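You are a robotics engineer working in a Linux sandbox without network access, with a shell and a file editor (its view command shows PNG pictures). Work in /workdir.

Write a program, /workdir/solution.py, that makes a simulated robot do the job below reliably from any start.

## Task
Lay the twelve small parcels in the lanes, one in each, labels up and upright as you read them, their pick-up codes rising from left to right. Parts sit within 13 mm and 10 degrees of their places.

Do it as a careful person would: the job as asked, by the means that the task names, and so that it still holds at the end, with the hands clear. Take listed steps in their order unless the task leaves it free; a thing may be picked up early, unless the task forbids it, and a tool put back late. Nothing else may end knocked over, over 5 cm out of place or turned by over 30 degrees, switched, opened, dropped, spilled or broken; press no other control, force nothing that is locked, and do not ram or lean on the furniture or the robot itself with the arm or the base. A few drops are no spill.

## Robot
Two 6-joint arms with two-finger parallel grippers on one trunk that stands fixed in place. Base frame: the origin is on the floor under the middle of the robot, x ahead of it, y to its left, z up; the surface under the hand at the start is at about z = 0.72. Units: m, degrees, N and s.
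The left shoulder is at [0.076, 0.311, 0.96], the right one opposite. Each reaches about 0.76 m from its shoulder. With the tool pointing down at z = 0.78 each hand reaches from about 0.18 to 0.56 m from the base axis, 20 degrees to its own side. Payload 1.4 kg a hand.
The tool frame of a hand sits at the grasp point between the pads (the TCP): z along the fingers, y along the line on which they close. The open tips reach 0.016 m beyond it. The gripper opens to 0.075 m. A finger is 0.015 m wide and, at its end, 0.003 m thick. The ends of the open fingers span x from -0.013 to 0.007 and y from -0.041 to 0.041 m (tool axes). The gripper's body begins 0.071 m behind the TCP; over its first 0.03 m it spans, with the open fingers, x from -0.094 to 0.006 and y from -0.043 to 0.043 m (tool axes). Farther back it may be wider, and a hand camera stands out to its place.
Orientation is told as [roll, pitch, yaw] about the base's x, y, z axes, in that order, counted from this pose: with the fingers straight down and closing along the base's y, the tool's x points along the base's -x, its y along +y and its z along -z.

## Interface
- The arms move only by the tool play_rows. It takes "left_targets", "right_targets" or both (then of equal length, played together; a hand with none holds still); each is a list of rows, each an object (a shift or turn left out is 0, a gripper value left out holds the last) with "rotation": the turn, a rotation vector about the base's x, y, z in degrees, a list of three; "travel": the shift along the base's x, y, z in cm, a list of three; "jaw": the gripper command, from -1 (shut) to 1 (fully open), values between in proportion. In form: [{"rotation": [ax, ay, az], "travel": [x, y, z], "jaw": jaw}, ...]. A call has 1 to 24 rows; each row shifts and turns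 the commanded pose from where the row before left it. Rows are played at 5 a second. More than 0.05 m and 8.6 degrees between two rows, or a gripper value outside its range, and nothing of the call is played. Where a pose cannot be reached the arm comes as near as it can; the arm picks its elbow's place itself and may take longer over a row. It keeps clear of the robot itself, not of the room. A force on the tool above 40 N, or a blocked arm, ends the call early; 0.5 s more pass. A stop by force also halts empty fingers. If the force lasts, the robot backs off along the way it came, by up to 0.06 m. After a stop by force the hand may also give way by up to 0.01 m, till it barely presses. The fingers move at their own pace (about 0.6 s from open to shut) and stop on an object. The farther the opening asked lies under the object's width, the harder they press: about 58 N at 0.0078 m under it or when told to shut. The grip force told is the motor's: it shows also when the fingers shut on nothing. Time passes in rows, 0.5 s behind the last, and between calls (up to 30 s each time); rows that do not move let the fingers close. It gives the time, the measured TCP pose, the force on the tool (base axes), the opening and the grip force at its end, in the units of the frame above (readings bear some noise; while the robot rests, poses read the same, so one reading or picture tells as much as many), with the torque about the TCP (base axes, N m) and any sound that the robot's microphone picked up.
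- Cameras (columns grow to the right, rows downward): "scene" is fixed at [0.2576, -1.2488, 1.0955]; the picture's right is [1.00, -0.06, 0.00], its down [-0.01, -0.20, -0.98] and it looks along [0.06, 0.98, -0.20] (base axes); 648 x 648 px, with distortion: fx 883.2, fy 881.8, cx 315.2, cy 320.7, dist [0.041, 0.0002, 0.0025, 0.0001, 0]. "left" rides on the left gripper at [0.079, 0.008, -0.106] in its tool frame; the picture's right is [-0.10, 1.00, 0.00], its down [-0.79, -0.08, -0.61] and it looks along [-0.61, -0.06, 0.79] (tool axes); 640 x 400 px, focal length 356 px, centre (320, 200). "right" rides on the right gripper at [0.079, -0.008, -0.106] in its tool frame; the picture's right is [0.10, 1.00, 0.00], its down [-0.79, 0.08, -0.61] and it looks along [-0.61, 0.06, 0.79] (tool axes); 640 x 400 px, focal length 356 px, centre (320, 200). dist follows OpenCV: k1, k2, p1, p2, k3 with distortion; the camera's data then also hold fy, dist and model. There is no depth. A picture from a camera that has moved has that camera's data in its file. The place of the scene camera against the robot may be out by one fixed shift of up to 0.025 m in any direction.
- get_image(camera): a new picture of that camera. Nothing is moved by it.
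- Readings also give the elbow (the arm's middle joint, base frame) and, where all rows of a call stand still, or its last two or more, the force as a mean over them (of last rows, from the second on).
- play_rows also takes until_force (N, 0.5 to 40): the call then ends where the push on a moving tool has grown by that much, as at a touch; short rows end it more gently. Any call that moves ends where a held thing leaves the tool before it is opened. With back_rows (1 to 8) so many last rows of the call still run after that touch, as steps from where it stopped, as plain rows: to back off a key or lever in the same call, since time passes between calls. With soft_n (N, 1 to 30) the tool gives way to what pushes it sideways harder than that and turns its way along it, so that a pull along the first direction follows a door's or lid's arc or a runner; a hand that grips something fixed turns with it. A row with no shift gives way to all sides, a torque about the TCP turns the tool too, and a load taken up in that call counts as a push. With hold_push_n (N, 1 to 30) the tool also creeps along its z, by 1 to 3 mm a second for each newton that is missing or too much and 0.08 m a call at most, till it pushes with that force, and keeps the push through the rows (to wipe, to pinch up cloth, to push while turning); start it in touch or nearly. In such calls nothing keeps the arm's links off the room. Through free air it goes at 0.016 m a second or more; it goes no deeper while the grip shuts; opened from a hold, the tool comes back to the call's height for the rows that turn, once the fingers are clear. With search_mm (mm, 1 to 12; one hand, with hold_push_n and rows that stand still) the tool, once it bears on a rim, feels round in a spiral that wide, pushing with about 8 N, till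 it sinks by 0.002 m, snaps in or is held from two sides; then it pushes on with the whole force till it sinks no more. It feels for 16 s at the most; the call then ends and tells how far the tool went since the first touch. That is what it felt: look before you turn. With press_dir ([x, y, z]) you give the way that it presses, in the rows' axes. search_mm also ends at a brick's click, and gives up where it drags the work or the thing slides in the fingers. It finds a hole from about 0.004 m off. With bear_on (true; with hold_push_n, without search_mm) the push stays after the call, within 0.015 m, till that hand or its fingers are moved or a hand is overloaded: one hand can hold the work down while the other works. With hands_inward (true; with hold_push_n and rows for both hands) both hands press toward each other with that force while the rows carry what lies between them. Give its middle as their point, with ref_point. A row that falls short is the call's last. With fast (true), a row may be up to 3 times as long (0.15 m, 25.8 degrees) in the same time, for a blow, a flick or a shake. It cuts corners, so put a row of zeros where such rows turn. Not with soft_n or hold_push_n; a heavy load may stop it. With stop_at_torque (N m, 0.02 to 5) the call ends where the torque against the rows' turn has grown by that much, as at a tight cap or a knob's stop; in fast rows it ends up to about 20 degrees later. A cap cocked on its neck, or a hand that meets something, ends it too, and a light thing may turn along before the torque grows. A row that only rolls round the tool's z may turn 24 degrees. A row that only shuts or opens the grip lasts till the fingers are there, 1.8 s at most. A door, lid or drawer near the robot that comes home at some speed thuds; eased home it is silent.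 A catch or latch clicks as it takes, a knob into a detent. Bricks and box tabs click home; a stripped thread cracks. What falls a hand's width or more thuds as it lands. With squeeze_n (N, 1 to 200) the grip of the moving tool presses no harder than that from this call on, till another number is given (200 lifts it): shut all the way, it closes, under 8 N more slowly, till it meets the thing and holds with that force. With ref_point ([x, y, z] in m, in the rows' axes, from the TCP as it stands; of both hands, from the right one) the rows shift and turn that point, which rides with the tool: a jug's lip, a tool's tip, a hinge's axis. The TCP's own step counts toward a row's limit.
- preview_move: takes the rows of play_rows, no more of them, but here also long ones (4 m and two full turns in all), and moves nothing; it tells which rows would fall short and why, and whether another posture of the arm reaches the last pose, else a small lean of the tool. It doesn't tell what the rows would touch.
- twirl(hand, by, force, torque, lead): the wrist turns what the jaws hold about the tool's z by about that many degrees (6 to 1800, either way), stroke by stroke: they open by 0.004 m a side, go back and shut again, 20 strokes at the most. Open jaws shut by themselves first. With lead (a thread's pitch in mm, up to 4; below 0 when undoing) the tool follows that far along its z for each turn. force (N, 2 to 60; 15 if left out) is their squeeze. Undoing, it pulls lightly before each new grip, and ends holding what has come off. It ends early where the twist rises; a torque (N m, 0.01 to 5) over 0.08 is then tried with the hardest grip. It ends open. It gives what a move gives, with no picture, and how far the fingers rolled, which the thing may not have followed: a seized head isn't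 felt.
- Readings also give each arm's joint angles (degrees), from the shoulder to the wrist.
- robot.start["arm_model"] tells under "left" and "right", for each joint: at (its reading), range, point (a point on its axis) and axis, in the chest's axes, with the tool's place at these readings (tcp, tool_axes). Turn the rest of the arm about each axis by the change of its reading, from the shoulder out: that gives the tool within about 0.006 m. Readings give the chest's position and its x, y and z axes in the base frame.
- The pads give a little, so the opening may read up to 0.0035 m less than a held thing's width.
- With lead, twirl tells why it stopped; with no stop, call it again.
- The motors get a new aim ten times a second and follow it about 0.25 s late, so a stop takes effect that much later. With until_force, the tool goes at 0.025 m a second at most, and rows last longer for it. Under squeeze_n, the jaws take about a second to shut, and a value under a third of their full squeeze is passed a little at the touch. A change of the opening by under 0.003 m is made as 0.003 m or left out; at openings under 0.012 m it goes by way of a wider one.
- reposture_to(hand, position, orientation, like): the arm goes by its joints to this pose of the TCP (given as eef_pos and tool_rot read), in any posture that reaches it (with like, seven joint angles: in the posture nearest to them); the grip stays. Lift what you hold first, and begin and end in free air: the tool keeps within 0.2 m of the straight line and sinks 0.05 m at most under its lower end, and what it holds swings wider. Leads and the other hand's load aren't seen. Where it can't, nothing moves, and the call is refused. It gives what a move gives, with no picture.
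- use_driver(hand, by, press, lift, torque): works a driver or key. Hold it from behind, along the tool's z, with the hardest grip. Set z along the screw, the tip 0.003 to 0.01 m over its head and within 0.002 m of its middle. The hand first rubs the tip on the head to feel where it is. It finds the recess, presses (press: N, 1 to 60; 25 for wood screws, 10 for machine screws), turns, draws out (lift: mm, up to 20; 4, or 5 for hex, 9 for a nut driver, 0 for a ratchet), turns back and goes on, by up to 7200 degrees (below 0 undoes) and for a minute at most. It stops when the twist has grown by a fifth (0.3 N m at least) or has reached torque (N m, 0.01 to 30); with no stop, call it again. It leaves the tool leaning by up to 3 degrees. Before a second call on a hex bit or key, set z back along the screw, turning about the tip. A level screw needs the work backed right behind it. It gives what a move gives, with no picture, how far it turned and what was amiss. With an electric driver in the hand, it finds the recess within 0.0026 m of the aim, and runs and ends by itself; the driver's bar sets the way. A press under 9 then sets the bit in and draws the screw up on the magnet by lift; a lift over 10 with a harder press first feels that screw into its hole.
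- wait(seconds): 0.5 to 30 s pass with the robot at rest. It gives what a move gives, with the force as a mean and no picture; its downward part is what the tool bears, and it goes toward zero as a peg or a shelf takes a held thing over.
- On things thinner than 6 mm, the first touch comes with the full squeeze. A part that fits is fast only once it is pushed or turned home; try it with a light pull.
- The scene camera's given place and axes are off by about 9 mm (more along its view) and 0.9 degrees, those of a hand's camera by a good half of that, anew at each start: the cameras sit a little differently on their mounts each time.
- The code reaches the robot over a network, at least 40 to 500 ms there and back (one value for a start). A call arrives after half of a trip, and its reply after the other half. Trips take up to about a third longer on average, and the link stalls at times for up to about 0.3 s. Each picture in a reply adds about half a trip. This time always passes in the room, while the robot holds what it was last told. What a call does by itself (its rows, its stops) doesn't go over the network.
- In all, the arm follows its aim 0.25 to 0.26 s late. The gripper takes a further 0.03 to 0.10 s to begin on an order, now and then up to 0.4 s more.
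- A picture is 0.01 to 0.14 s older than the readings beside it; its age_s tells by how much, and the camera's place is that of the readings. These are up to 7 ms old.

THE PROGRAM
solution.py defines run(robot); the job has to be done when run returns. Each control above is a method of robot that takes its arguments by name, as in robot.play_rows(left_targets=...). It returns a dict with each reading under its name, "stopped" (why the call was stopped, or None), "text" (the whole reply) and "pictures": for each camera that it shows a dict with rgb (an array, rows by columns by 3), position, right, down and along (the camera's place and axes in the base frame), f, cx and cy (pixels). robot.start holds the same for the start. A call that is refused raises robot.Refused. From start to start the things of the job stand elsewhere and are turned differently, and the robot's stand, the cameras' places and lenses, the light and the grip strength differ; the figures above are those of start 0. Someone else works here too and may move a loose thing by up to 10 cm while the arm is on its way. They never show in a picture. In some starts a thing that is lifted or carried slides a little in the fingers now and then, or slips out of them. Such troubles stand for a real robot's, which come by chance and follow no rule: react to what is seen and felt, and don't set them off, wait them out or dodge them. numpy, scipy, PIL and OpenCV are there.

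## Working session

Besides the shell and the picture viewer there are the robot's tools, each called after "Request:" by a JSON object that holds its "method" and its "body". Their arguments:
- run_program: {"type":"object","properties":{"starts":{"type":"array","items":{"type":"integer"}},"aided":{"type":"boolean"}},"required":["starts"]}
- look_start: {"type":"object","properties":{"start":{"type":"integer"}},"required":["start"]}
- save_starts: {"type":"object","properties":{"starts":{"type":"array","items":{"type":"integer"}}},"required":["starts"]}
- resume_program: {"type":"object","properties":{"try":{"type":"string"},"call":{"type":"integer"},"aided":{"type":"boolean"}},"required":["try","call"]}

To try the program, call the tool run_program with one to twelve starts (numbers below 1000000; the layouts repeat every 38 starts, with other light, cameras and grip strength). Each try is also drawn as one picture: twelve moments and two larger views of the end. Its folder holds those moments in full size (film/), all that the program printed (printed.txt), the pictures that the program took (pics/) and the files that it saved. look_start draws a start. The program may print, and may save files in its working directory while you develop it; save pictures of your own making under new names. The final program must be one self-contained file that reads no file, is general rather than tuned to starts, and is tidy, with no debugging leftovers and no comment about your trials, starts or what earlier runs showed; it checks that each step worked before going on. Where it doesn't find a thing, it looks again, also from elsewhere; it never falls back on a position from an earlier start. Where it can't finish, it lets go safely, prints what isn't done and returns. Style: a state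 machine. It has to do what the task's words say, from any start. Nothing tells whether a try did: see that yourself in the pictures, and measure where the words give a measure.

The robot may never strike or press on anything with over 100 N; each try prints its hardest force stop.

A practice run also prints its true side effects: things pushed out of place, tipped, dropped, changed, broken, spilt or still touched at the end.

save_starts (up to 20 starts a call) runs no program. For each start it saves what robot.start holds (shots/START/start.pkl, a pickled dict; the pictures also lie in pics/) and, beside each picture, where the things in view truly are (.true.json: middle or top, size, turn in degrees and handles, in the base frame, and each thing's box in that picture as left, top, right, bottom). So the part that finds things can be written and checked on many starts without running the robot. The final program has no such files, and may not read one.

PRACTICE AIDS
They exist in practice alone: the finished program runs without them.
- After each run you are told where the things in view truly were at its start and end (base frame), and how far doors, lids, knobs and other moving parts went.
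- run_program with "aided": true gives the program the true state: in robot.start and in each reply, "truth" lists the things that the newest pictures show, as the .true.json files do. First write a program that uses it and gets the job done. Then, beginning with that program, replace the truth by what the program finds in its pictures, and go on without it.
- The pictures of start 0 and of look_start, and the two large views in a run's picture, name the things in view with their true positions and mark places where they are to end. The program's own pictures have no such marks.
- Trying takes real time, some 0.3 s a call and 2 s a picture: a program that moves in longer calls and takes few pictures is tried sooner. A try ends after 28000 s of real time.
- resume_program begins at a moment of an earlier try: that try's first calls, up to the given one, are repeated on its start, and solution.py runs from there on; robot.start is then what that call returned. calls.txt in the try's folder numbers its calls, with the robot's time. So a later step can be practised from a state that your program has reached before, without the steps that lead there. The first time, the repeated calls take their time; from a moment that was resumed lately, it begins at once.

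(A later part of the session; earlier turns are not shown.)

```bash
cd /workdir && cat src/30_labels.py src/35_parcels.py
```

```text
# ----------------------------------------------------------------------------
# Code labels: a model of their print, and finding, reading and following them.
# A label's frame lies at its middle and is turned like its parcel's.
# ----------------------------------------------------------------------------

def arc(u, v, half_width, half_height, start, end):
    angles = np.radians(np.linspace(start, end, 16))
    return list(zip(u + half_width * np.cos(angles), v + half_height * np.sin(angles)))


# For each digit its width and its pen strokes, in millimetres from its middle.
DIGITS = [
    (9.15, [arc(0.1, 3.9, 2.7, 2.8, 0, 180) + arc(0.1, -3.7, 2.7, 2.8, 180, 360) + [(2.8, 3.9)]]),
    (6.65, [[(-2.1, 5.4), (0.8, 6.7), (0.8, -6.5)]]),
    (8.65, [arc(0.2, 3.9, 2.7, 2.8, 185, -30) + [(-2.4, -5.8), (-2.4, -6.5), (3.0, -6.5)]]),
    (8.50, [arc(0.0, 3.8, 2.6, 2.9, 175, -100), arc(0.0, -3.0, 2.7, 3.6, 100, -175)]),
    (8.75, [[(1.5, -6.5), (1.5, 6.7), (1.0, 6.7), (-3.2, -2.4), (3.2, -2.4)]]),
    (8.60, [[(2.5, 6.7), (-2.0, 6.7), (-2.3, 0.2)], arc(0.1, -2.4, 2.8, 4.2, 140, -170)]),
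    (8.85, [arc(0.3, 4.0, 2.7, 2.7, 10, 180) + arc(0.3, -2.8, 2.7, 3.8, 180, 540)]),
    (6.80, [[(-2.4, 6.7), (2.2, 6.7), (-0.9, -6.5)]]),
    (8.80, [arc(0.0, 3.7, 2.6, 3.0, 0, 360), arc(0.0, -3.0, 2.8, 3.6, 0, 360)]),
    (8.85, [arc(-0.2, -3.8, 2.7, 2.7, 190, 360) + arc(-0.2, 3.0, 2.7, 3.8, 0, 360)])]
CODE_LENGTH = 4
PEN = 1.55
FINE = 10           # drawing points to the millimetre
LABEL_SIZE = (42, 29)
DIGIT_ROWS = slice(6, 23)
PATCH_STEP = 0.0005


def plane_grid(columns, rows, step):
    """Points of the plane z = 0, laid out like a picture whose top is toward +x."""
    across, down = np.meshgrid(np.arange(columns) - (columns - 1) / 2, np.arange(rows) - (rows - 1) / 2)
    return np.dstack([-down, -across, 0 * down]) * step


def drawn(points):
    return np.round((np.array(points) * [1, -1] + np.array(LABEL_SIZE) / 2) * FINE).astype(np.int32)


def draw_digit(sheet, digit, u):
    for stroke in DIGITS[digit][1]:
        cv2.polylines(sheet, [drawn(np.add(stroke, [u, 0]))], False, 0.0, round(PEN * FINE))


def digit_places(digits):
    widths = np.array([width for width, _ in DIGITS])[digits]
    return widths.cumsum(axis=-1) - widths / 2 - widths.sum(axis=-1, keepdims=True) / 2


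def standard(patch):
    return (patch - patch.mean()) / (patch.std() + 1e-6)


def reduced(sheet, step, blur):
    size = tuple(round(side * 0.001 / step) for side in LABEL_SIZE)
    return cv2.resize(cv2.GaussianBlur(sheet, (0, 0), blur * FINE), size, interpolation=cv2.INTER_AREA)


@functools.cache
def label_print(code, step=PATCH_STEP):
    """The look of a label with these digits, or, for None, of any label."""
    sheet = np.ones((LABEL_SIZE[1] * FINE, LABEL_SIZE[0] * FINE), np.float32)
    cv2.rectangle(sheet, *drawn([(-19.2, 13.2), (-9.2, 10.0)]), 0.6, -1)
    cv2.rectangle(sheet, *drawn([(-6.5, 13.3), (18.9, 9.9)]), 0.45, -1)
    cv2.line(sheet, *drawn([(-17.2, -11.2), (17.2, -11.2)]), 0.0, round(4.1 * FINE))
    cv2.rectangle(sheet, *drawn([(-16.0, -10.1), (16.0, -12.3)]), 0.5, -1)
    if code is None:
        cv2.rectangle(sheet, *drawn([(-15.5, 7.5), (15.5, -7.3)]), 0.6, -1)
    else:
        for digit, u in zip(code, digit_places(list(code))):
            draw_digit(sheet, digit, u)
    return standard(reduced(sheet, step, 0.8))


@functools.cache
def code_book():
    """All codes, and for each the ink of its digits at one point to the millimetre."""
    codes = np.array(list(itertools.product(range(10), repeat=CODE_LENGTH)))
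    places = np.round(digit_places(codes) * 4).astype(int)
    ink = np.zeros((len(codes), DIGIT_ROWS.stop - DIGIT_ROWS.start, LABEL_SIZE[0]), np.float32)
    for digit, place in set(zip(codes.ravel(), places.ravel())):
        sheet = np.ones((LABEL_SIZE[1] * FINE, LABEL_SIZE[0] * FINE), np.float32)
        draw_digit(sheet, digit, place / 4)
        ink[((codes == digit) & (places == place)).any(axis=1)] += reduced(sheet, 0.001, 0.8)[DIGIT_ROWS]
    ink = ink[:, :, 2:-2].reshape(len(codes), -1)
    ink -= ink.mean(axis=1, keepdims=True)
    return codes, ink / np.linalg.norm(ink, axis=1, keepdims=True)


PRINT_SCALE = 0.988  # of a real label against its drawing
LABEL_GRID = plane_grid(2 * LABEL_SIZE[0], 2 * LABEL_SIZE[1], PRINT_SCALE * PATCH_STEP)
VIEW_PLAY = 0.0010
LEAST_DETAIL = 1.7  # cosine of the slant over the distance, below which print is too coarse

# How far a label may be from a guess, lying or between the fingers.
LYING = np.array([0.005, 0.005, 0.008, 4.0, 4.0, 8.0])
HELD = np.array([0.008, 0.001, 0.005, 1.0, 8.0, 1.5])


def unshaded(patch, step):
    """A patch's brightness as a share of the paper's white nearby, which shadows do not change."""
    patch = cv2.GaussianBlur(patch, (0, 0), 0.0004 / step)
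    paper = cv2.morphologyEx(patch, cv2.MORPH_CLOSE, np.ones([round(0.006 / step) | 1] * 2))
    return patch / (cv2.GaussianBlur(paper, (0, 0), 0.0015 / step) + 5)


def label_patch(view, pose, detail=LEAST_DETAIL):
    """The label's area as a view shows it, or None if it is not plainly in view."""
    eye = apply(inverse(pose), view.eye)
    if eye[2] < detail * (eye @ eye):
        return None
    patch = view.sample(view.grey, apply(pose, LABEL_GRID))
    return None if np.isnan(patch).any() else standard(unshaded(patch, PATCH_STEP))


def align_label(views, code, guess, spread=LYING, rounds=8):
    """Fits a label's pose to the views; returns it and each view's likeness, up to 1.

    The unknowns, each as a share of its spread, are the pose's offset from the guess
    and a small shift for each view, since no camera's pose is known exactly.
    """
    model, points = label_print(code), LABEL_GRID.reshape(-1, 3)
    offset, likeness = np.zeros(6 + 2 * len(views)), np.zeros(len(views))
    for _ in range(rounds):
        pose = guess @ nudge(offset[:6] * spread)
        normal, gradient = np.eye(len(offset)), offset.copy()
        for index, view in enumerate(views):
            own = np.r_[:6, 6 + 2 * index, 7 + 2 * index]
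            patch = label_patch(view, pose @ shift(*offset[own[6:]] * VIEW_PLAY))
            likeness[index] = 0.0 if patch is None else (patch * model).mean()
            if likeness[index] <= 0:
                continue
            down, across = (slope.ravel() for slope in np.gradient(patch + model, 2 * PATCH_STEP))
            sight = points - apply(inverse(pose), view.eye)
            deeper = (down * sight[:, 0] + across * sight[:, 1]) / sight[:, 2]
            by_shift = np.c_[-down, -across, deeper]
            by_pose = np.c_[by_shift, np.radians(np.cross(points, by_shift))]
            slope = np.c_[by_pose * spread, by_shift[:, :2] * VIEW_PLAY]
            weight = 0.02 * likeness[index] ** 2 / (1.05 - likeness[index])
            normal[np.ix_(own, own)] += weight * slope.T @ slope
            gradient[own] += weight * slope.T @ (patch - model).ravel()
        offset -= np.linalg.solve(normal, gradient)
    return pose, likeness


def read_label(view, guess):
    """Reads a label; returns its likeness, its code and its pose."""
    codes, ink = code_book()
    pose, readings = align_label([view], None, guess, rounds=6)[0], {None: (0.0, None, guess)}
    for _ in range(2):
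        patch = label_patch(view, pose)
        if patch is None:
            break
        digits = cv2.resize(patch, LABEL_SIZE, interpolation=cv2.INTER_AREA)[DIGIT_ROWS, 2:-2]
        for code in map(tuple, codes[np.argsort(-ink @ digits.ravel())[:2]].tolist()):
            if code not in readings:
                fitted, likeness = align_label([view], code, pose, rounds=6)
                readings[code] = likeness[0], code, fitted
        pose = likest(readings.values())[2]
    return likest(readings.values())


def likest(readings):
    return max(readings, key=lambda reading: reading[0])


def turned_matches(plan, model, least):
    """Peaks of a plan view's likeness with a model at any turn: (row, column, turn), best first."""
    model = standard(model[1 - model.shape[0] % 2:, 1 - model.shape[1] % 2:])
    size = int(math.hypot(*model.shape)) | 1
    padded = np.zeros((size, size, 2), np.float32)
    top, left = (size - model.shape[0]) // 2, (size - model.shape[1]) // 2
    padded[top:top + model.shape[0], left:left + model.shape[1]] = np.dstack([model, 1 + 0 * model])
    known = np.nan_to_num(plan, nan=np.nanmedian(plan))
    scores = np.zeros((36, *plan.shape), np.float32)
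    for index in range(18):
        spin = cv2.getRotationMatrix2D((size // 2, size // 2), 10.0 * index, 1)
        pattern, area = cv2.split(cv2.warpAffine(padded, spin, (size, size)))
        pattern = (pattern - area * pattern.sum() / area.sum()) / area.sum()
        mean, square = (cv2.filter2D(image, -1, area / area.sum()) for image in (known, known ** 2))
        contrast = np.sqrt(np.maximum(square - mean ** 2, 0) + (0.05 * mean) ** 2 + 1e-3)
        scores[index] = cv2.filter2D(known, -1, pattern) / contrast
        scores[index + 18] = cv2.filter2D(known, -1, pattern[::-1, ::-1]) / contrast
    around = np.array([cv2.dilate(score, np.ones((5, 5))) for score in scores])
    around = np.maximum(around, np.maximum(np.roll(around, 1, axis=0), np.roll(around, -1, axis=0)))
    turns, rows, columns = np.nonzero((scores == around) & (scores > least) & ~np.isnan(plan))
    return np.c_[rows, columns, 10 * turns][np.argsort(-scores[turns, rows, columns])]


RECOGNISED = 0.74
DIGIT_GRID = plane_grid(*LABEL_SIZE, 0.001)[DIGIT_ROWS, 2:-2].reshape(-1, 3)
SEARCH_STEP = 0.0014


def spot_labels(view, plane, size):
    """The labels in one view within `size` round a plane's origin: (likeness, code, pose) each."""
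    grid = plane_grid(round(size[1] / SEARCH_STEP), round(size[0] / SEARCH_STEP), SEARCH_STEP)
    plan = view.sample(cv2.GaussianBlur(view.grey, (0, 0), 0.6), apply(plane, grid))
    sight = apply(inverse(plane), view.eye) - grid
    plan[sight[..., 2] < LEAST_DETAIL * (sight ** 2).sum(axis=2)] = np.nan
    rows, columns = np.nonzero(~np.isnan(plan))
    if len(rows) < 2000:
        return []
    window = np.s_[rows.min():rows.max(), columns.min():columns.max()]
    matches = turned_matches(cv2.GaussianBlur(plan[window], (0, 0), 0.6),
                             label_print(None, SEARCH_STEP)[1:-1, 1:-1], 0.4)
    guesses = [plane @ shift(*grid[window][row, column]) @ turn("z", angle) @ shift(y=aside)
               for row, column, angle in matches[:400] for aside in (-0.001, 0.001)]
    if not guesses:
        return []
    digits = view.sample(view.grey, np.array([apply(guess, DIGIT_GRID) for guess in guesses]))
    digits = np.nan_to_num([standard(row) for row in digits]) / math.sqrt(len(DIGIT_GRID))
    promise = (digits @ code_book()[1].T).max(axis=1)
    found = []
    for index in np.argsort(-promise)[:16]:
        if promise[index] > 0.5 and all(apart(guesses[index], pose)[0] > 0.03 for *_, pose in found):
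            reading = read_label(view, guesses[index])
            if reading[0] > RECOGNISED:
                found.append(reading)
    return found


def fuse_label(views, first, code, pose):
    """Settles a label seen in one view with all others; returns its pose and the agreeing views."""
    sight = (pose[:3, 3] - first.eye) / (pose[2, 3] - first.eye[2])
    others = [view for view in views if view is not first and label_patch(view, pose) is not None]
    depths = [shift(*sight * rise) @ pose for rise in np.arange(-0.012, 0.0125, 0.0015)]
    best = max(depths, key=lambda guess: (align_label(others, code, guess, rounds=1)[1] ** 3).sum())
    best, likeness = align_label([first] + others, code, best)
    agreeing = [view for view, like in zip([first] + others, likeness) if like > 0.6]
    return (align_label(agreeing, code, best)[0], agreeing) if len(agreeing) > 1 else (pose, [first])


def follow_label(view, code, guess):
    """Looks for a known label near a guess; returns its pose, or None."""
    grid = plane_grid(81, 71, 0.001)
    plan = unshaded(np.nan_to_num(view.sample(view.grey, apply(guess, grid))), 0.001)
    for row, column, angle in turned_matches(plan, label_print(code, 0.001), 0.4)[:3]:
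        start = guess @ shift(*grid[row, column]) @ turn("z", angle)
        pose, likeness = align_label([view], code, start)
        if likeness[0] > RECOGNISED:
            return pose
    return None


def held_label(view, code, guess):
    """Looks for the label of a held parcel, which may have slid or tipped between the pads."""
    grid, matches = plane_grid(LABEL_SIZE[0] + 4, LABEL_SIZE[1] + 70, 0.001), []
    for tilt, rise in itertools.product(range(-28, 29, 4), np.arange(-0.018, 0.019, 0.003)):
        plane = guess @ shift(z=rise) @ turn("y", tilt)
        strip = unshaded(np.nan_to_num(view.sample(view.grey, apply(plane, grid))), 0.001)
        scores = cv2.matchTemplate(strip, label_print(code, 0.001), cv2.TM_CCOEFF_NORMED)
        _, score, _, (column, row) = cv2.minMaxLoc(scores)
        matches.append((score, plane @ shift(0.001 * (35 - row), 0.001 * (2 - column))))
    pose, likeness = align_label([view], code, max(matches, key=lambda match: match[0])[1], HELD)
    return pose if likeness[0] > RECOGNISED else None
# ----------------------------------------------------------------------------
# Parcels
# ----------------------------------------------------------------------------

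MAILER_SIZE = (0.124, 0.056)   # length and width of the largest
BOX_SIZE = (0.116, 0.052, 0.036)   # of a carton, and of a mailer without its flaps
HEIGHTS = (0.024, 0.046)       # of the flattest and the thickest parcel; all are wider than that
MAILER_LABEL = 0.0265          # from a mailer's middle to its code label
CARTON_LABEL = 0.0205          # from a carton's foot to its code label
ROUNDING = 0.0014              # how far a carton's round edges lie inside its box's outline
CORNERS = np.array(list(itertools.product((-0.5, 0.5), repeat=3)))


def floor_under(pose):
    """The height of what a level parcel at this pose rests on."""
    if abs(pose[0, 3]) > RACK_BACK or abs(pose[1, 3]) > RACK_END:
        return 0.0
    lanes = np.floor(apply(pose, CORNERS * [0.10, 0.04, 0])[:, 1] / LANE_PITCH)
    return DIVIDER_TOP if np.ptp(lanes) else LANE_FLOOR


@dataclass(eq=False)
class Parcel:
    pose: np.ndarray
    size: np.ndarray
    carton: bool
    code: tuple = None
    slant: float = 0.0   # of the label on a bulging mailer
    sightings: int = 0

    @property
    def face_up(self):
        return self.pose[2, 2] > 0

    @property
    def on_side(self):
        return self.size[1] < HEIGHTS[1]

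    @property
    def flat(self):
        """Whether it lies level on the table or on a lane's floor."""
        return abs(self.pose[2, 2]) > 0.9999 and self.seat[2, 3] < LANE_FLOOR + 0.001

    @property
    def label(self):
        """The label's pose on the parcel."""
        back = self.size[0] / 2 - CARTON_LABEL if self.carton else MAILER_LABEL
        return shift(-back, 0, self.size[2] / 2) @ turn("y", self.slant)

    @property
    def seat(self):
        return self.pose @ turn("x", 0 if self.face_up else 180) @ shift(z=-self.size[2] / 2)

    @property
    def mark(self):
        """The point to look at: the label, or the middle of the back."""
        return (self.pose @ self.label if self.face_up else self.seat @ shift(z=self.size[2]))[:3, 3]

    def covers(self, points, margin):
        local = abs(apply(inverse(self.pose), points))
        return (local[..., :2] < self.size[:2] / 2 + margin).all(axis=-1)

    def turned(self):
        """The parcel as it will be once turned over or, if it is on its side, by a quarter."""
        length, width, height = self.size
        size = (length, np.clip(height, 0.051, 0.055), width) if self.on_side else self.size
        return Parcel(self.pose, np.array(size), self.carton)

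    def locate(self, label, trust):
        """Takes its pose from its label's.

        If that fits with lying level on its floor, it does, and what is left over
        refines its height and its label's slant.
        """
        self.pose = label @ inverse(self.label)
        floor, level = floor_under(self.pose), levelled(label)
        roll, pitch = relative(level, label)[3:5]
        rise = label[2, 3] - floor - self.size[2]
        if abs(roll) < 4.5 and abs(pitch - self.slant) < 5.5 and abs(rise) < 0.007:
            self.size[2] += trust * rise
            self.slant += trust * (pitch - self.slant)
            level[2, 3] = floor + self.size[2]
            self.pose = level @ turn("y", self.slant) @ inverse(self.label)


def tints(view):
    """A view's red over green, green over blue and brightness, as logarithms."""
    red, green, blue = cv2.split(np.log(cv2.GaussianBlur(view.colour, (3, 3), 0) + 4))
    return np.array([red - green, green - blue, (red + green + blue) / 3])


def brown(view):
    """1 where a view shows brown card, 0 elsewhere, NaN on the gripper."""
    warm, yellow = (tint - np.nanmedian(tint) for tint in tints(view)[:2])
    card = (yellow > 0.25) & (warm > 0.1) & (warm < 0.15 + yellow)
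    return np.where(np.isnan(warm), np.nan, card).astype(np.float32)


def wrapping(view, known):
    """1 where a view shows something unknown, 0 on the bare table and rack, NaN elsewhere."""
    x, y = view.ground(0.008)
    judged = (x > TABLE_FRONT + 0.008) & (x < WALL) & (abs(y) < TABLE_END - 0.008) & ~np.isnan(view.grey)
    judged &= (abs(x + 0.083) > 0.017) | (abs(y) > RACK_END + 0.006)
    for parcel in known:
        judged &= ~view.silhouette(apply(parcel.pose, CORNERS * (parcel.size + 0.004)))
    if judged.sum() < 5000:
        return np.full(judged.shape, np.nan, np.float32)
    warm, yellow, bright = (tint - np.median(tint[judged]) for tint in tints(view))
    odd = (abs(warm) > 0.045) | (abs(yellow + 0.05) > 0.11) | (abs(bright + 0.25) > 0.65)
    return np.where(judged, cv2.medianBlur(odd.astype(np.uint8), 5), np.nan).astype(np.float32)


def outline_edges(view, pose, size):
    """The edges of a box that form its outline in a view: middle in box units, axis, way out."""
    eye = apply(inverse(pose), view.eye)
    for axis, first, second in ((0, 1, 2), (1, 2, 0), (2, 0, 1)):
        for signs in itertools.product((-1, 1), repeat=2):
            facing = [sign * eye[k] > size[k] / 2 for sign, k in zip(signs, (first, second))]
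            if facing[0] != facing[1]:
                middle = np.zeros(3)
                middle[[first, second]] = np.array(signs) / 2
                outward = np.cross(np.eye(3)[axis], eye - middle * size)
                yield middle, axis, outward / np.linalg.norm(outward) * np.sign(outward @ middle)


def fit_box(masks, pose, size, size_spread):
    """Fits a lying box to its silhouettes {view: mask}.

    Returns its pose and size, and the shares of its sides and of its ends that fit.
    """
    guess, spread = np.r_[pose[:2, 3], 0.0, size], np.r_[0.02, 0.02, 20.0, [size_spread] * 3]
    floor, lie, values = pose[2, 3] - size[2] / 2, shift(*-pose[:3, 3]) @ pose, guess.copy()
    for reach in (0.014, 0.010, 0.007, 0.006, 0.005, 0.005):
        size = values[3:]
        pose = shift(*values[:2], floor + size[2] / 2) @ turn("z", values[2]) @ lie
        slopes, misses, fitting, tried = [np.zeros((0, 6))], [[]], np.zeros(2), np.zeros(2)
        for view, mask in masks.items():
            for middle, axis, outward in outline_edges(view, pose, size):
                count = round(size[axis] / 0.006)
                units = middle + np.linspace(-0.4, 0.4, count)[:, None] * np.eye(3)[axis]
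                points, way = apply(pose, units * size), pose[:3, :3] @ outward
                profiles, offsets = scan(view, mask, points, pose[:3, axis], way, reach + 0.002)
                drops = profiles[:, :-8] - profiles[:, 8:]
                seen = ~np.isnan(drops).any(axis=1)
                found = seen & (np.nan_to_num(drops).max(axis=1) > 0.6)
                weights = np.maximum(drops[found], 0) ** 4
                misses.append(weights @ offsets[4:-4] / weights.sum(axis=1) + ROUNDING)
                swing = np.radians(np.cross(points - pose[:3, 3], way)[:, 2])
                slopes.append(np.c_[np.tile(way[:2], (count, 1)), swing,
                                    units * outward + [0, 0, way[2] / 2]][found] * spread)
                fitting[min(axis, 1)] += np.exp(-(misses[-1] / 0.004) ** 2).sum()
                tried[min(axis, 1)] += seen.sum()
        slope, miss = np.concatenate(slopes), np.concatenate(misses)
        step = np.zeros(6)
        for scatter in (reach, reach / 2, reach / 4):
            weight = 1 / (scatter * (1 + ((miss - slope @ step) / scatter) ** 2)) ** 2 / 4
            step = np.linalg.solve(np.eye(6) + slope.T @ (slope * weight[:, None]),
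                                   slope.T @ (miss * weight) - (values - guess) / spread)
        values = values + step * spread
    return pose, size, fitting / np.maximum(tried, [20, 6])


VOTE_STEP = 0.004
VOTE_GRID = plane_grid(290, 120, VOTE_STEP) + [-0.088, 0, 0.022]


def spot_unlabelled(masks, known, carton):
    """The parcels in the masks {view: mask} that are none of the known ones, taken as face down."""
    votes = np.array([view.sample(mask, VOTE_GRID) for view, mask in masks.items()])
    plan = np.nansum(votes, axis=0) / np.maximum((~np.isnan(votes)).sum(axis=0), 1)
    plan[(VOTE_GRID[..., 0] < TABLE_FRONT) | (abs(VOTE_GRID[..., 1]) > TABLE_END)] = 0
    for parcel in known:
        plan[parcel.covers(VOTE_GRID, 0.008)] = 0
    model = np.pad(np.ones([round(side / VOTE_STEP) for side in BOX_SIZE[:2]]), 3)
    found = []
    for row, column, angle in turned_matches(plan.astype(np.float32), model, 0.45)[:20]:
        x, y, _ = VOTE_GRID[row, column]
        if any(parcel.covers([x, y, 0.02], 0.015) for parcel in known + found):
            continue
        seat = shift(x, y) @ turn("z", angle)
        fits = [fit_box(masks, shift(z=floor_under(seat) + size[2] / 2) @ seat @ turn("x", 180), size, 0.006)
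                for size in np.array(BOX_SIZE)[[[0, 1, 2], [0, 2, 1]]]]
        pose, size, shares = max(fits, key=lambda fit: fit[2].mean())
        note(None, 'unlabelled', carton, [(f[0][:3, 3] * 1e3, f[1] * 1e3, f[2] * 100) for f in fits])
        if shares.mean() > 0.4 and size[0] > 0.095:
            found.append(Parcel(pose, size, carton))
    return found[:LANES - len(known)]


def labelled_parcel(masks, code, label):
    """A new parcel for a label; masks holds the brown of the views that show it."""
    beside = apply(label, plane_grid(30, 4, 0.001) + [0.0215, 0, 0])
    carton = np.nanmean([view.sample(mask, beside) for view, mask in masks.items()]) > 0.4
    height = np.clip(label[2, 3] - floor_under(label @ shift(x=MAILER_LABEL)), *HEIGHTS)
    slant = 0.0 if carton else np.clip(relative(levelled(label), label)[4], -4, 4)
    return Parcel(label, np.r_[BOX_SIZE[:2] if carton else MAILER_SIZE, height], carton, code, slant)


def labels_at(views, height):
    """The labels at about this height over the table: (likeness, code, pose, view) each."""
    return [(*label, view) for view in views
            for label in spot_labels(view, shift(-0.088, 0, height), (0.44, 1.14))]


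def find_parcels(views, labels, known):
    """The parcels that the views show; those of known codes {code: parcel} are brought up to date."""
    masks, found = {view: brown(view) for view in views}, {}
    for _, _, pose, view in sorted(labels, key=lambda label: -label[0]):
        votes = collections.Counter()
        for likeness, code, other, _ in labels:
            votes[code] += likeness * (np.linalg.norm((other - pose)[:3, 3]) < 0.028)
        code = max(votes, key=votes.get)
        if code in found or any(np.linalg.norm(parcel.mark - pose[:3, 3]) < 0.028
                                for parcel in found.values()):
            continue
        pose, agreeing = fuse_label(views, view, code, pose)
        found[code] = known.get(code) or labelled_parcel(
            {view: masks[view] for view in agreeing}, code, pose)
        found[code].locate(pose, trust=0.2)
        found[code].sightings = math.ceil(votes[code])
    parcels = list(found.values())[:LANES]
    if len(parcels) < LANES:
        parcels += spot_unlabelled(masks, parcels, carton=True)
    if len(parcels) < LANES:
        parcels += spot_unlabelled({view: wrapping(view, parcels) for view in views}, parcels, carton=False)
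    return parcels
```

```bash
cd /workdir && cat src/40_space.py src/45_arms.py
```

```text
# ----------------------------------------------------------------------------
# Free space: where a hand can be, and the ways between such poses
# ----------------------------------------------------------------------------

WIDEST = 0.075         # the gripper's opening
CARRY_HEIGHT = 0.115   # of the grasp point, with a parcel clear above all others

# Up a finger: z, its thickness there and how far it reaches along x.
FINGER_LEVELS = [(-0.016, 0.0030, 0.007), (-0.003, 0.0050, 0.018), (0.010, 0.0073, 0.030),
                 (0.022, 0.0120, 0.045), (0.034, 0.0175, 0.065), (0.048, 0.0240, 0.095)]
# Balls (x, y, z, radius) round the gripper's body, its camera and the wrist.
BODY_BALLS = np.array([[x, y, z, 0.012] for x in (-0.002, 0.090) for y in (-0.04, 0.04)
                       for z in (0.075, 0.100)] + [[-0.086, 0, 0.110, 0.024], [*WRIST_IN_HAND, 0.05]])
WRIST_MOTOR = (0.076, -0.012, 0.036)  # ahead of the wrist, above it, radius; it does not roll


def block(xs, ys, zs):
    low, high = np.array([xs, ys, zs]).T
    return shift(*(low + high) / 2), high - low


def outside(box, points):
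    """The distance of points from a box (pose, size), below zero inside it."""
    beyond = abs(apply(inverse(box[0]), points)) - box[1] / 2
    return np.linalg.norm(np.maximum(beyond, 0), axis=-1) + np.minimum(beyond.max(axis=-1), 0)


def hand_balls(gap):
    fingers = [[x, side * (gap / 2 + thickness), z, 0.0] for z, thickness, reach in FINGER_LEVELS
               for x in np.linspace(-0.007, reach, 3) for side in (1, -1)]
    return np.r_[fingers, BODY_BALLS]


class Space:
    """The arms' obstacles: the furniture and some parcels; and the grasps (hand, pose) that failed."""

    def __init__(self, calibration, parcels, failures=()):
        self.calibration, self.parcels, self.failures = calibration, parcels, failures
        stand, stand_size = block((-0.3, 0.170), (-0.46, 0.46), (0.0, 0.870))
        side_wall, side_wall_size = block((-1.0, 1.0), (0.68, 1.0), (0.0, 2.0))
        self.boxes = [(parcel.pose, parcel.size) for parcel in parcels] + [
            (calibration.base @ stand, stand_size), (calibration.base @ side_wall, side_wall_size),
            block((WALL, 1.0), (-2.0, 2.0), (-1.0, 2.0)),
            block((TABLE_FRONT, WALL), (-TABLE_END, TABLE_END), (-0.1, 0.0)),
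            block((-0.082, RACK_BACK), (-RACK_END, RACK_END), (0.0, DIVIDER_TOP)),
            block((0.065, RACK_BACK), (-RACK_END, RACK_END), (0.0, 0.027))]

    def without(self, *parcels):
        return Space(self.calibration, [parcel for parcel in self.parcels if parcel not in parcels],
                     self.failures)

    def setbacks(self, hand, poses):
        """For each pose, how often a grasp much like it has failed."""
        count = np.zeros(len(poses))
        for failed in (pose for own, pose in self.failures if own == hand):
            off = inverse(failed) @ poses
            count += (np.linalg.norm(off[:, :3, 3], axis=1) < 0.012) & (np.trace(off, 0, 1, 2) > 3.95)
        return count

    def room(self, hand, poses, gap, load=()):
        """For each pose, the degrees left to a joint's limit and the metres left to an obstacle."""
        joints = self.calibration.joints(hand, poses)
        turning, clearance = joint_room(joints), np.full(len(poses), -1.0)
        near, roll = poses[turning > 0], np.radians(joints[turning > 0, 5])
        balls = np.r_[hand_balls(gap), np.reshape(load, (-1, 4))]
        ahead, above, radius = WRIST_MOTOR
        motor = WRIST_IN_HAND + np.c_[ahead * np.cos(roll), -ahead * np.sin(roll), above + 0 * roll]
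        middles = np.concatenate([apply(near, balls[:, :3]), apply(near, motor[:, None])], axis=1)
        least = np.ones(len(near))
        for box in self.boxes:
            close = outside(box, near[:, :3, 3]) < (0.13 if box[1].max() < 0.2 else 1.0)
            gaps = outside(box, middles[close]) - np.r_[balls[:, 3], radius]
            least[close] = np.minimum(least[close], gaps.min(axis=1))
        clearance[turning > 0] = least
        return turning, clearance

    def arcs(self, hand, start, end):
        """Ways from pose to pose: straight, as the joints would go, and both with a rise."""
        first, last = self.calibration.joints(hand, np.array([start, end]))
        shares = np.linspace(0, 1, 21)[:, None]
        swung = np.array([self.calibration.hand_pose(hand, q) for q in first + shares * (last - first)])
        straight = swung.copy()
        straight[:, :3, 3] = start[:3, 3] + shares * (end - start)[:3, 3]
        for rise, way in itertools.product((0.0, 0.04, 0.09), (straight, swung)):
            yield np.array([shift(z=rise * math.sin(math.pi * share) ** 0.5) @ pose
                            for share, pose in zip(shares[:-1, 0], way)] + [end])

    def way(self, hand, start, end, gap, load=()):
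        """The first of the arcs that keeps well clear, or else the clearest."""
        ways = []
        for way in self.arcs(hand, start, end):
            clearance = self.room(hand, way, gap, load)[1]
            if clearance.min() >= min(0.015, clearance[0] - 0.002, clearance[-1] - 0.002) > 0:
                return way
            ways.append((clearance[1:-1].min(), way))
        return max(ways, key=lambda entry: entry[0])[1]

    def viewpoint(self, hand, target, yaw=0.0, pitch=0.0, roll=0.0, distance=0.21):
        """A pose near the one asked for from which the hand's camera sees a point, or None."""
        poses, costs = [], []
        for swing, lean, ray, farther in itertools.product(
                (0, -25, 25, -50, 50), range(-42, 19, 6), (21, 28, 35), (0.0, 0.04, 0.08)):
            attitude = turn("z", yaw + swing) @ turn("y", pitch + lean) @ turn("x", roll)
            poses.append(shift(*target) @ attitude @ turn("y", -ray) @ shift(z=distance + farther)
                         @ turn("y", ray) @ shift(*-CAMERA_MOUNT[hand][:3, 3]))
            costs.append(abs(swing) + abs(lean) + 2 * (ray - 21) + 200 * farther)
        poses = np.array(poses)
        turning, clearance = self.room(hand, poses, WIDEST)
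        costs = np.array(costs) + 0.5 * np.maximum(45 - self.calibration.joints(hand, poses)[:, 2], 0)
        fits = (turning > 4) & (clearance > 0.015) & (poses[:, 2, 3] > CARRY_HEIGHT - 0.015)
        return poses[fits][np.argmin(costs[fits])] if fits.any() else None

    def vantage(self, hand, near, target, gap):
        """A pose a little before or behind the one given that has a point well within the picture."""
        ahead = levelled(near)[:3, 0]
        poses = np.array([shift(*ahead * step) @ near
                          for step in sorted(np.arange(-0.06, 0.061, 0.01), key=abs)])
        sights = [apply(inverse(pose @ self.calibration.mount(hand)), target) for pose in poses]
        in_view = np.array([-0.32 < down / along < 0.12 for _, down, along in sights])
        turning, clearance = self.room(hand, poses, gap)
        return poses[np.argmax(in_view & (turning > 2) & (clearance > 0.004))]
# ----------------------------------------------------------------------------
# Moving the arms and looking
# ----------------------------------------------------------------------------

SQUEEZE, TOUCH, CLASP = 25.0, 20.0, 5.0   # newtons
BRISK, SLOW = 0.035, 0.010    # metres a row
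ROW_TURN, ROWS_A_CALL = 7.5, 24
EASING = (0.45, 0.15)         # of a last row, left for two shorter ones


class Stopped(Exception):
    """A move ended early."""


class Arms:
    """Both arms, steered by true poses in the table frame."""

    def __init__(self, robot):
        self.robot, self.reading, self.calibration = robot, robot.start, Calibration()
        self.bias = {hand: np.zeros(3) for hand in SIDE}
        self.bias = {hand: self.drift(hand, robot.start["pictures"][hand]) for hand in SIDE}

    def told(self, hand):
        """The hand's pose as read, in the base frame."""
        roll, pitch, yaw = self.reading[hand + "_tool_rot"]
        return (shift(*self.reading[hand + "_eef_pos"] + self.bias[hand])
                @ turn("z", yaw) @ turn("y", pitch) @ turn("x", roll))

    def drift(self, hand, picture):
        """How far a picture's camera is from where the last reading has it."""
        return picture["position"] - apply(self.told(hand), CAMERA_MOUNT[hand][:3, 3])

    def joints(self, hand):
        return joints_for(inverse(SHOULDER[hand]) @ self.told(hand))

    def pose(self, hand):
        return self.calibration.hand_pose(hand, self.joints(hand))

    def gap(self, hand):
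        return self.reading[hand + "_finger_gap"]

    def rows(self, hand, legs, stride):
        """Rows of even length along each leg, a list of poses, from where the hand is."""
        rows, last, joints = [], self.told(hand), [self.joints(hand)]
        for leg in legs:
            joints = np.r_[joints[-1:], self.calibration.joints(hand, np.array(leg))]
            aims = [last] + [SHOULDER[hand] @ forward(q) for q in joints[1:]]
            steps = np.array([between(*pair) for pair in itertools.pairwise(aims)])
            lengths = 1e-6 + np.max([np.linalg.norm(steps[:, :3], axis=1) / stride,
                                     np.linalg.norm(steps[:, 3:], axis=1) / ROW_TURN,
                                     abs(np.diff(joints, axis=0)).max(axis=1) / ROW_TURN], axis=0)
            marks = np.r_[0, lengths.cumsum()]
            count = math.ceil(marks[-1])
            ticks = np.r_[1:count, count - np.array(EASING if leg is legs[-1] else ()), count]
            for mark in ticks / count * marks[-1]:
                index = np.searchsorted(marks, mark) - 1
                aim = moved(aims[index], steps[index] * (mark - marks[index]) / lengths[index])
                step, last = between(last, aim), aim
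                rows.append({"travel": (100 * step[:3]).tolist(), "rotation": step[3:].tolist()})
        return rows

    def play(self, rows, **options):
        """Plays {hand: rows}, the shorter list held at its end."""
        count = max(map(len, rows.values()))
        rows = {hand: own + [{}] * (count - len(own)) for hand, own in rows.items()}
        size = math.ceil(count / math.ceil(count / ROWS_A_CALL))
        for first in range(0, count, size):
            targets = {hand + "_targets": own[first:first + size] for hand, own in rows.items()}
            self.reading = self.robot.play_rows(**targets, **options)
            if self.reading["stopped"]:
                raise Stopped(self.reading["stopped"])

    def move(self, hand, *legs, stride=BRISK, gap=None, **options):
        rows = self.rows(hand, legs, stride)
        if gap is not None:
            rows[0]["jaw"] = jaw_for(gap)
        self.play({hand: rows}, **options)
        if apart(self.pose(hand), legs[-1][-1])[0] > 0.03:
            raise Stopped(f"the {hand} hand fell short")

    def settle(self, hand, pose, within, **options):
        """Makes up for the arm's friction till it rests this near a pose, along the hand's axes.

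        It gives up before it would press hard on something that holds the hand back.
        """
        pressed = np.zeros(3)
        for _ in range(4):
            off = relative(pose, self.pose(hand))
            note(self, '  settle', off * MM, self.joints(hand)[2], self.reading[hand + '_contact_force'])
            if (abs(off[:3]) < within).all() and np.linalg.norm(off[3:]) < 1.2:
                return
            if pressed.any() and np.linalg.norm(pressed + off[:3]) > 0.008:
                return
            pressed += off[:3]
            self.move(hand, [pose], stride=SLOW, **options)

    def feel_way(self, hand, pose, within):
        """Goes gently to a pose, or until it touches; returns how far from it the hand stays."""
        with contextlib.suppress(Stopped):
            self.move(hand, line(self.pose(hand), pose), stride=SLOW, until_force=TOUCH)
            self.settle(hand, pose, within, until_force=TOUCH)
        return apart(self.pose(hand), pose)[0]

    def carry_between(self, middle, path):
        """Presses both hands toward a point between them, takes it along a path, and parts them."""
        to_base = inverse(self.calibration.base)[:3, :3]
        rows, steps = [{}] * 6, np.diff(path, axis=0)
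        length = np.linalg.norm(steps, axis=1).sum()
        for step in steps:
            count = math.ceil(np.linalg.norm(step) / length * 15)
            rows += [{"travel": (100 * to_base @ step / count).tolist()}] * count
        self.play({hand: rows for hand in SIDE}, hands_inward=True, hold_push_n=CLASP,
                  ref_point=(to_base @ (middle - self.pose("right")[:3, 3])).tolist())
        note(self, 'clasped', self.reading['text'])
        self.play({hand: [{"travel": [0, 0.5 * side, 0]}] * 7 for hand, side in SIDE.items()})

    def set_gap(self, hand, gap):
        self.play({hand: [{"jaw": jaw_for(gap)}]}, squeeze_n=SQUEEZE)

    def look(self, hand):
        """A picture from the hand's camera, taken once the arm has stopped swaying."""
        for _ in range(3):
            picture = self.robot.get_image(camera=hand)["pictures"][hand]
            note(self, '  sway', self.drift(hand, picture) * 1e3, self.joints(hand)[2])
            if np.linalg.norm(self.drift(hand, picture)) < 0.0013:
                break
            self.reading = self.robot.wait(seconds=0.5)
        view = View(hand, picture, self.gap(hand))
        view.place(self.calibration)
        view.hide_gripper(self.calibration.mount(hand), 6)
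        return view


def jaw_for(gap):
    return float(np.clip(2 * gap / WIDEST - 1, -1, 1))


def line(start, end):
    return [moved(start, share * between(start, end)) for share in np.linspace(0, 1, 7)[1:]]


def raised(pose, height=CARRY_HEIGHT):
    return shift(z=max(0.0, height - pose[2, 3])) @ pose


def is_low(pose):
    return pose[2, 3] < CARRY_HEIGHT - 0.02
```

```bash
cd /workdir && cat src/50_planner.py
```

```text
# ----------------------------------------------------------------------------
# Planning: which grip, and by way of which resting places
#
# A seat is the pose on the floor under a lying parcel's middle. A wrist cannot
# make a half turn and neither arm reaches all lanes, so some parcels are set
# down on the way and taken anew.
# ----------------------------------------------------------------------------

LEAST_PLAY = 0.0035    # between a parcel and each open finger
LEAST_GRASP = 0.030    # height over the seat that keeps the fingertips above the dividers
GRIP_OFFSET = 0.025
EASY_MOVE, EASY_DETOUR = 2.0, 2.7   # costs below which nothing better is sought
DEAD_END = 20.0        # the cost of a seat from which no way to the lane is known
LANE_AIM = -0.0035     # the middle of a lane's free length, between the strip and the back rail
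CLASP_PLAY = 0.011     # between a parcel's ends and the hands that are to clasp it
CLASP_LIFT = 0.05
STAND_OFF = 0.08       # from where a hand looks at a parcel held out to it


@dataclass(frozen=True)
class Grip:
    hand: str
    facing: int     # the hand's turn on the parcel
    offset: float   # from the parcel's middle along the hand's x
    pitch: int

    def over_seat(self, parcel):
        height = max(LEAST_GRASP, parcel.size[2] - 0.009)
        return turn("z", self.facing) @ shift(self.offset, 0, height) @ turn("y", self.pitch)


GRIPS = [Grip(hand, facing, offset, pitch) for facing in (0, 180) for hand in SIDE
         for offset in (0.0, -GRIP_OFFSET, GRIP_OFFSET) for pitch in (22, 12, 0, -10, -18, -26, -34, -42)]
TABLE_SEATS = np.array([shift(x, y) @ turn("z", angle) for x in np.arange(-0.245, -0.14, 0.02)
                        for y in np.arange(-0.48, 0.49, 0.024) for angle in range(0, 180, 15)])
OUTLINE = np.array([[x, y, 0.5] for x in np.linspace(-0.5, 0.5, 7) for y in (-0.5, 0, 0.5)])


def lane_seat(lane):
    return shift(LANE_AIM, lane_y(lane), LANE_FLOOR)


def grip_costs(space, parcel, seats):
    """What each grip (columns) costs at each seat (rows); infinite where it cannot be had."""
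    costs, gap = np.full((len(seats), len(GRIPS)), np.inf), parcel.size[1] + 2 * LEAST_PLAY
    for column, grip in enumerate(GRIPS):
        poses = seats @ grip.over_seat(parcel)
        turning, clearance = space.room(grip.hand, poses, gap)
        setbacks = space.setbacks(grip.hand, poses)
        poses[:, 2, 3] = np.maximum(poses[:, 2, 3], CARRY_HEIGHT)
        turning = np.minimum(turning, joint_room(space.calibration.joints(grip.hand, poses)))
        cost = (0.5 + abs(grip.pitch + 5) / 300 + 5 * abs(grip.offset) + 1.5 * setbacks
                + 0.04 * np.maximum(12 - turning, 0)
                + 50 * np.maximum(0.006 - clearance, 0) + 300 * np.maximum(-clearance, 0))
        costs[:, column] = np.where((turning > 2.5) & (clearance > -0.004), cost, np.inf)
    return costs


def seat_clearance(parcel, seats, others):
    """How far the parcel would lie from the nearest other one at each seat."""
    outline = apply(seats, OUTLINE * [*parcel.size[:2], 0.03])
    return np.min([np.ones(len(seats))] + [outside((other.pose, other.size), outline).min(axis=1)
                                           for other in others], axis=0)


def in_lane(space, parcel, lane):
    """The other parcels that keep one out of a lane."""
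    return [other for other in space.without(parcel).parcels
            if seat_clearance(parcel, lane_seat(lane)[None], [other])[0] < 0.004]


def resting_seats(space, parcel):
    """The free seats on the table and in the lanes, both ways round, and the grips' costs there."""
    outline = apply(TABLE_SEATS, OUTLINE * parcel.size)
    on_table = ((outline[..., 0] > TABLE_FRONT + 0.006) & (outline[..., 0] < RACK_FRONT - 0.008)
                & (abs(outline[..., 1]) < TABLE_END - 0.01)).all(axis=1)
    seats = np.r_[TABLE_SEATS[on_table], [lane_seat(lane) for lane in range(LANES)]]
    clearance = seat_clearance(parcel, seats, space.parcels)
    seats, clearance = seats[clearance > 0.010], clearance[clearance > 0.010]
    costs = grip_costs(space, parcel, seats)
    costs += (10 * np.maximum(0.03 - clearance, 0) + 0.3 * (seats[:, 2, 3] > 0))[:, None]
    return np.r_[seats, seats @ turn("z", 180)], np.r_[costs, np.roll(costs, len(GRIPS) // 2, axis=1)]


def routes(space, parcel, lane, direct=True, rests=True):
    """For each grip: the cost of bringing a parcel so held to its lane, and where to lay it next.

    With `direct` that may be the lane, if it is free; with `rests` a seat on the way.
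    """
    goal, blockers = lane_seat(lane), in_lane(space, parcel, lane)
    final = grip_costs(space.without(parcel, *blockers), parcel, goal[None])[0]
    costs = final + (0 if direct and not blockers else np.inf)
    nexts = np.tile(goal, (len(GRIPS), 1, 1))
    if rests:
        seats, at_rest = resting_seats(space.without(parcel), parcel)
        detour = 0.2 * sum(np.linalg.norm((seats - end)[:, :2, 3], axis=1) for end in (parcel.pose, goal))
        onward = final
        for _ in range(3):
            by_seat = at_rest + (np.minimum((at_rest + onward).min(axis=1), DEAD_END) + detour)[:, None]
            onward = np.minimum(final, by_seat.min(axis=0, initial=np.inf))
        better = by_seat.min(axis=0, initial=np.inf) < costs
        if better.any():
            costs[better], nexts[better] = by_seat.min(axis=0)[better], seats[by_seat.argmin(axis=0)[better]]
    return costs, nexts


def meeting(space, parcel, giving, taking):
    """The poses of two hands that hold a parcel between them so as to turn it, or None."""
    middles = np.array([shift(x, y, z) for z in np.arange(0.11, 0.27, 0.02)
                        for x in np.arange(-0.26, -0.02, 0.02) for y in np.arange(-0.18, 0.09, 0.03)])
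    poses, ease, roll = [], np.full(len(middles), 8.0), 45 if parcel.on_side else 90
    for grip, shape in ((giving, parcel), (taking, parcel.turned())):
        poses.append(middles @ turn("x", -roll * SIDE[grip.hand]) @ shift(z=-shape.size[2] / 2)
                     @ turn("z", grip.facing) @ grip.over_seat(shape))
        for back in (0.0, STAND_OFF):
            turning, clearance = space.room(grip.hand, poses[-1] @ shift(z=back), WIDEST)
            ease = np.minimum(ease, np.where(clearance > 0.03, turning, -1))
    best = np.argmax(np.where(ease > 3, ease - 50 * middles[:, 2, 3] - 10 * middles[:, 0, 3], -99))
    return (poses[0][best], poses[1][best]) if ease[best] > 3 else None


def turnover(space, parcel, givings):
    """The first of these grips from which the other hand can take a parcel and then lay it down.

    Returns that grip, the other hand's and the poses of both, or None.
    """
    space = space.without(parcel)
    at_rest = resting_seats(space, parcel.turned())[1].min(axis=0, initial=np.inf)
    for giving, pitch in itertools.product(givings, (-18, -26, -34)):
        taking = Grip(other_hand(giving.hand), 0, -GRIP_OFFSET, pitch)
        if at_rest[GRIPS.index(taking)] < np.inf and (poses := meeting(space, parcel, giving, taking)):
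            return giving, taking, poses
    return None


def clasp(space, parcel):
    """For a parcel lying crosswise: both shut hands' poses at its ends and a free seat, or None."""
    space = space.without(parcel)
    middle = parcel.pose @ shift(z=0.006) @ turn("z", 90 if parcel.pose[1, 0] < 0 else -90)
    for x in (-0.005, -0.16, -0.2):
        seat = shift(x, parcel.pose[1, 3]) @ turn("z", heading(parcel.pose))
        seat[2, 3] = floor_under(seat)
        carried, poses = shift(*(seat - parcel.seat)[:3, 3]), {}
        for hand, side in SIDE.items():
            ends = np.array([middle @ shift(y=side * (parcel.size[0] / 2 + CLASP_PLAY))
                             @ turn("z", side * yaw) @ turn("x", -side * 12) @ turn("y", pitch)
                             @ shift(z=-FINGERTIP[2]) for yaw in (0, 8) for pitch in (-41, -44)])
            turning, clearance = np.minimum(space.room(hand, ends, 0.0),
                                            space.room(hand, carried @ ends, 0.0))
            fits = (turning > 2.5) & (clearance > 0.002)
            if fits.any():
                poses[hand] = ends[np.argmax(fits)]
        if len(poses) == 2 and seat_clearance(parcel, seat[None], space.parcels) > 0.015:
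            return poses, seat
    return None


def pick_costs(space, parcel):
    return grip_costs(space.without(parcel), parcel, parcel.seat[None])[0]


def next_move(space, parcels, waiting, lane_of):
    """The cheapest useful move: parcel, grip and seat (None for one to be turned over), or None."""
    picks = {parcel: pick_costs(space, parcel) for parcel in parcels}
    for parcel in sorted(waiting, key=lambda parcel: picks[parcel].min()):
        givings = [GRIPS[index] for index in np.argsort(picks[parcel]) if picks[parcel][index] < np.inf
                   and GRIPS[index].offset > 0 and GRIPS[index].pitch >= -18 * (not parcel.on_side)]
        if not parcel.face_up and givings and (plan := turnover(space, parcel, givings)):
            return parcel, plan[0], None
    movable = [parcel for parcel in parcels if picks[parcel].min() < np.inf]
    ready = [parcel for parcel in waiting if parcel in movable]
    blockers = {parcel: in_lane(space, parcel, lane_of(parcel)) for parcel in ready if parcel.face_up}
    perched = [parcel for parcel in ready if not parcel.flat]
    free = [parcel for parcel in blockers if not blockers[parcel]]
    in_the_way = [parcel for parcel in ready if any(parcel in own for own in blockers.values())]
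    crowding = [parcel for parcel in movable for stuck in waiting
                if picks[stuck].min() == np.inf and apart(parcel.pose, stuck.pose)[0] < 0.2
                and pick_costs(space.without(parcel), stuck).min() < np.inf]
    unturned = [parcel for parcel in ready if not parcel.face_up]
    for group, direct, rests, worst in (
            (perched, True, True, np.inf), (free, True, False, EASY_MOVE), (free, True, True, DEAD_END),
            (in_the_way, False, True, np.inf), (crowding + unturned, False, True, np.inf)):
        moves = []
        for parcel in group:
            costs, seats = routes(space, parcel, lane_of(parcel), direct and parcel.face_up, rests)
            best = np.argmin(picks[parcel] + costs)
            moves.append((picks[parcel][best] + costs[best], parcel, GRIPS[best], seats[best]))
            if rests and moves[-1][0] < EASY_DETOUR:
                break
        if moves and min(move[0] for move in moves) < worst:
            return min(moves, key=lambda move: move[0])[1:]
    return None
```

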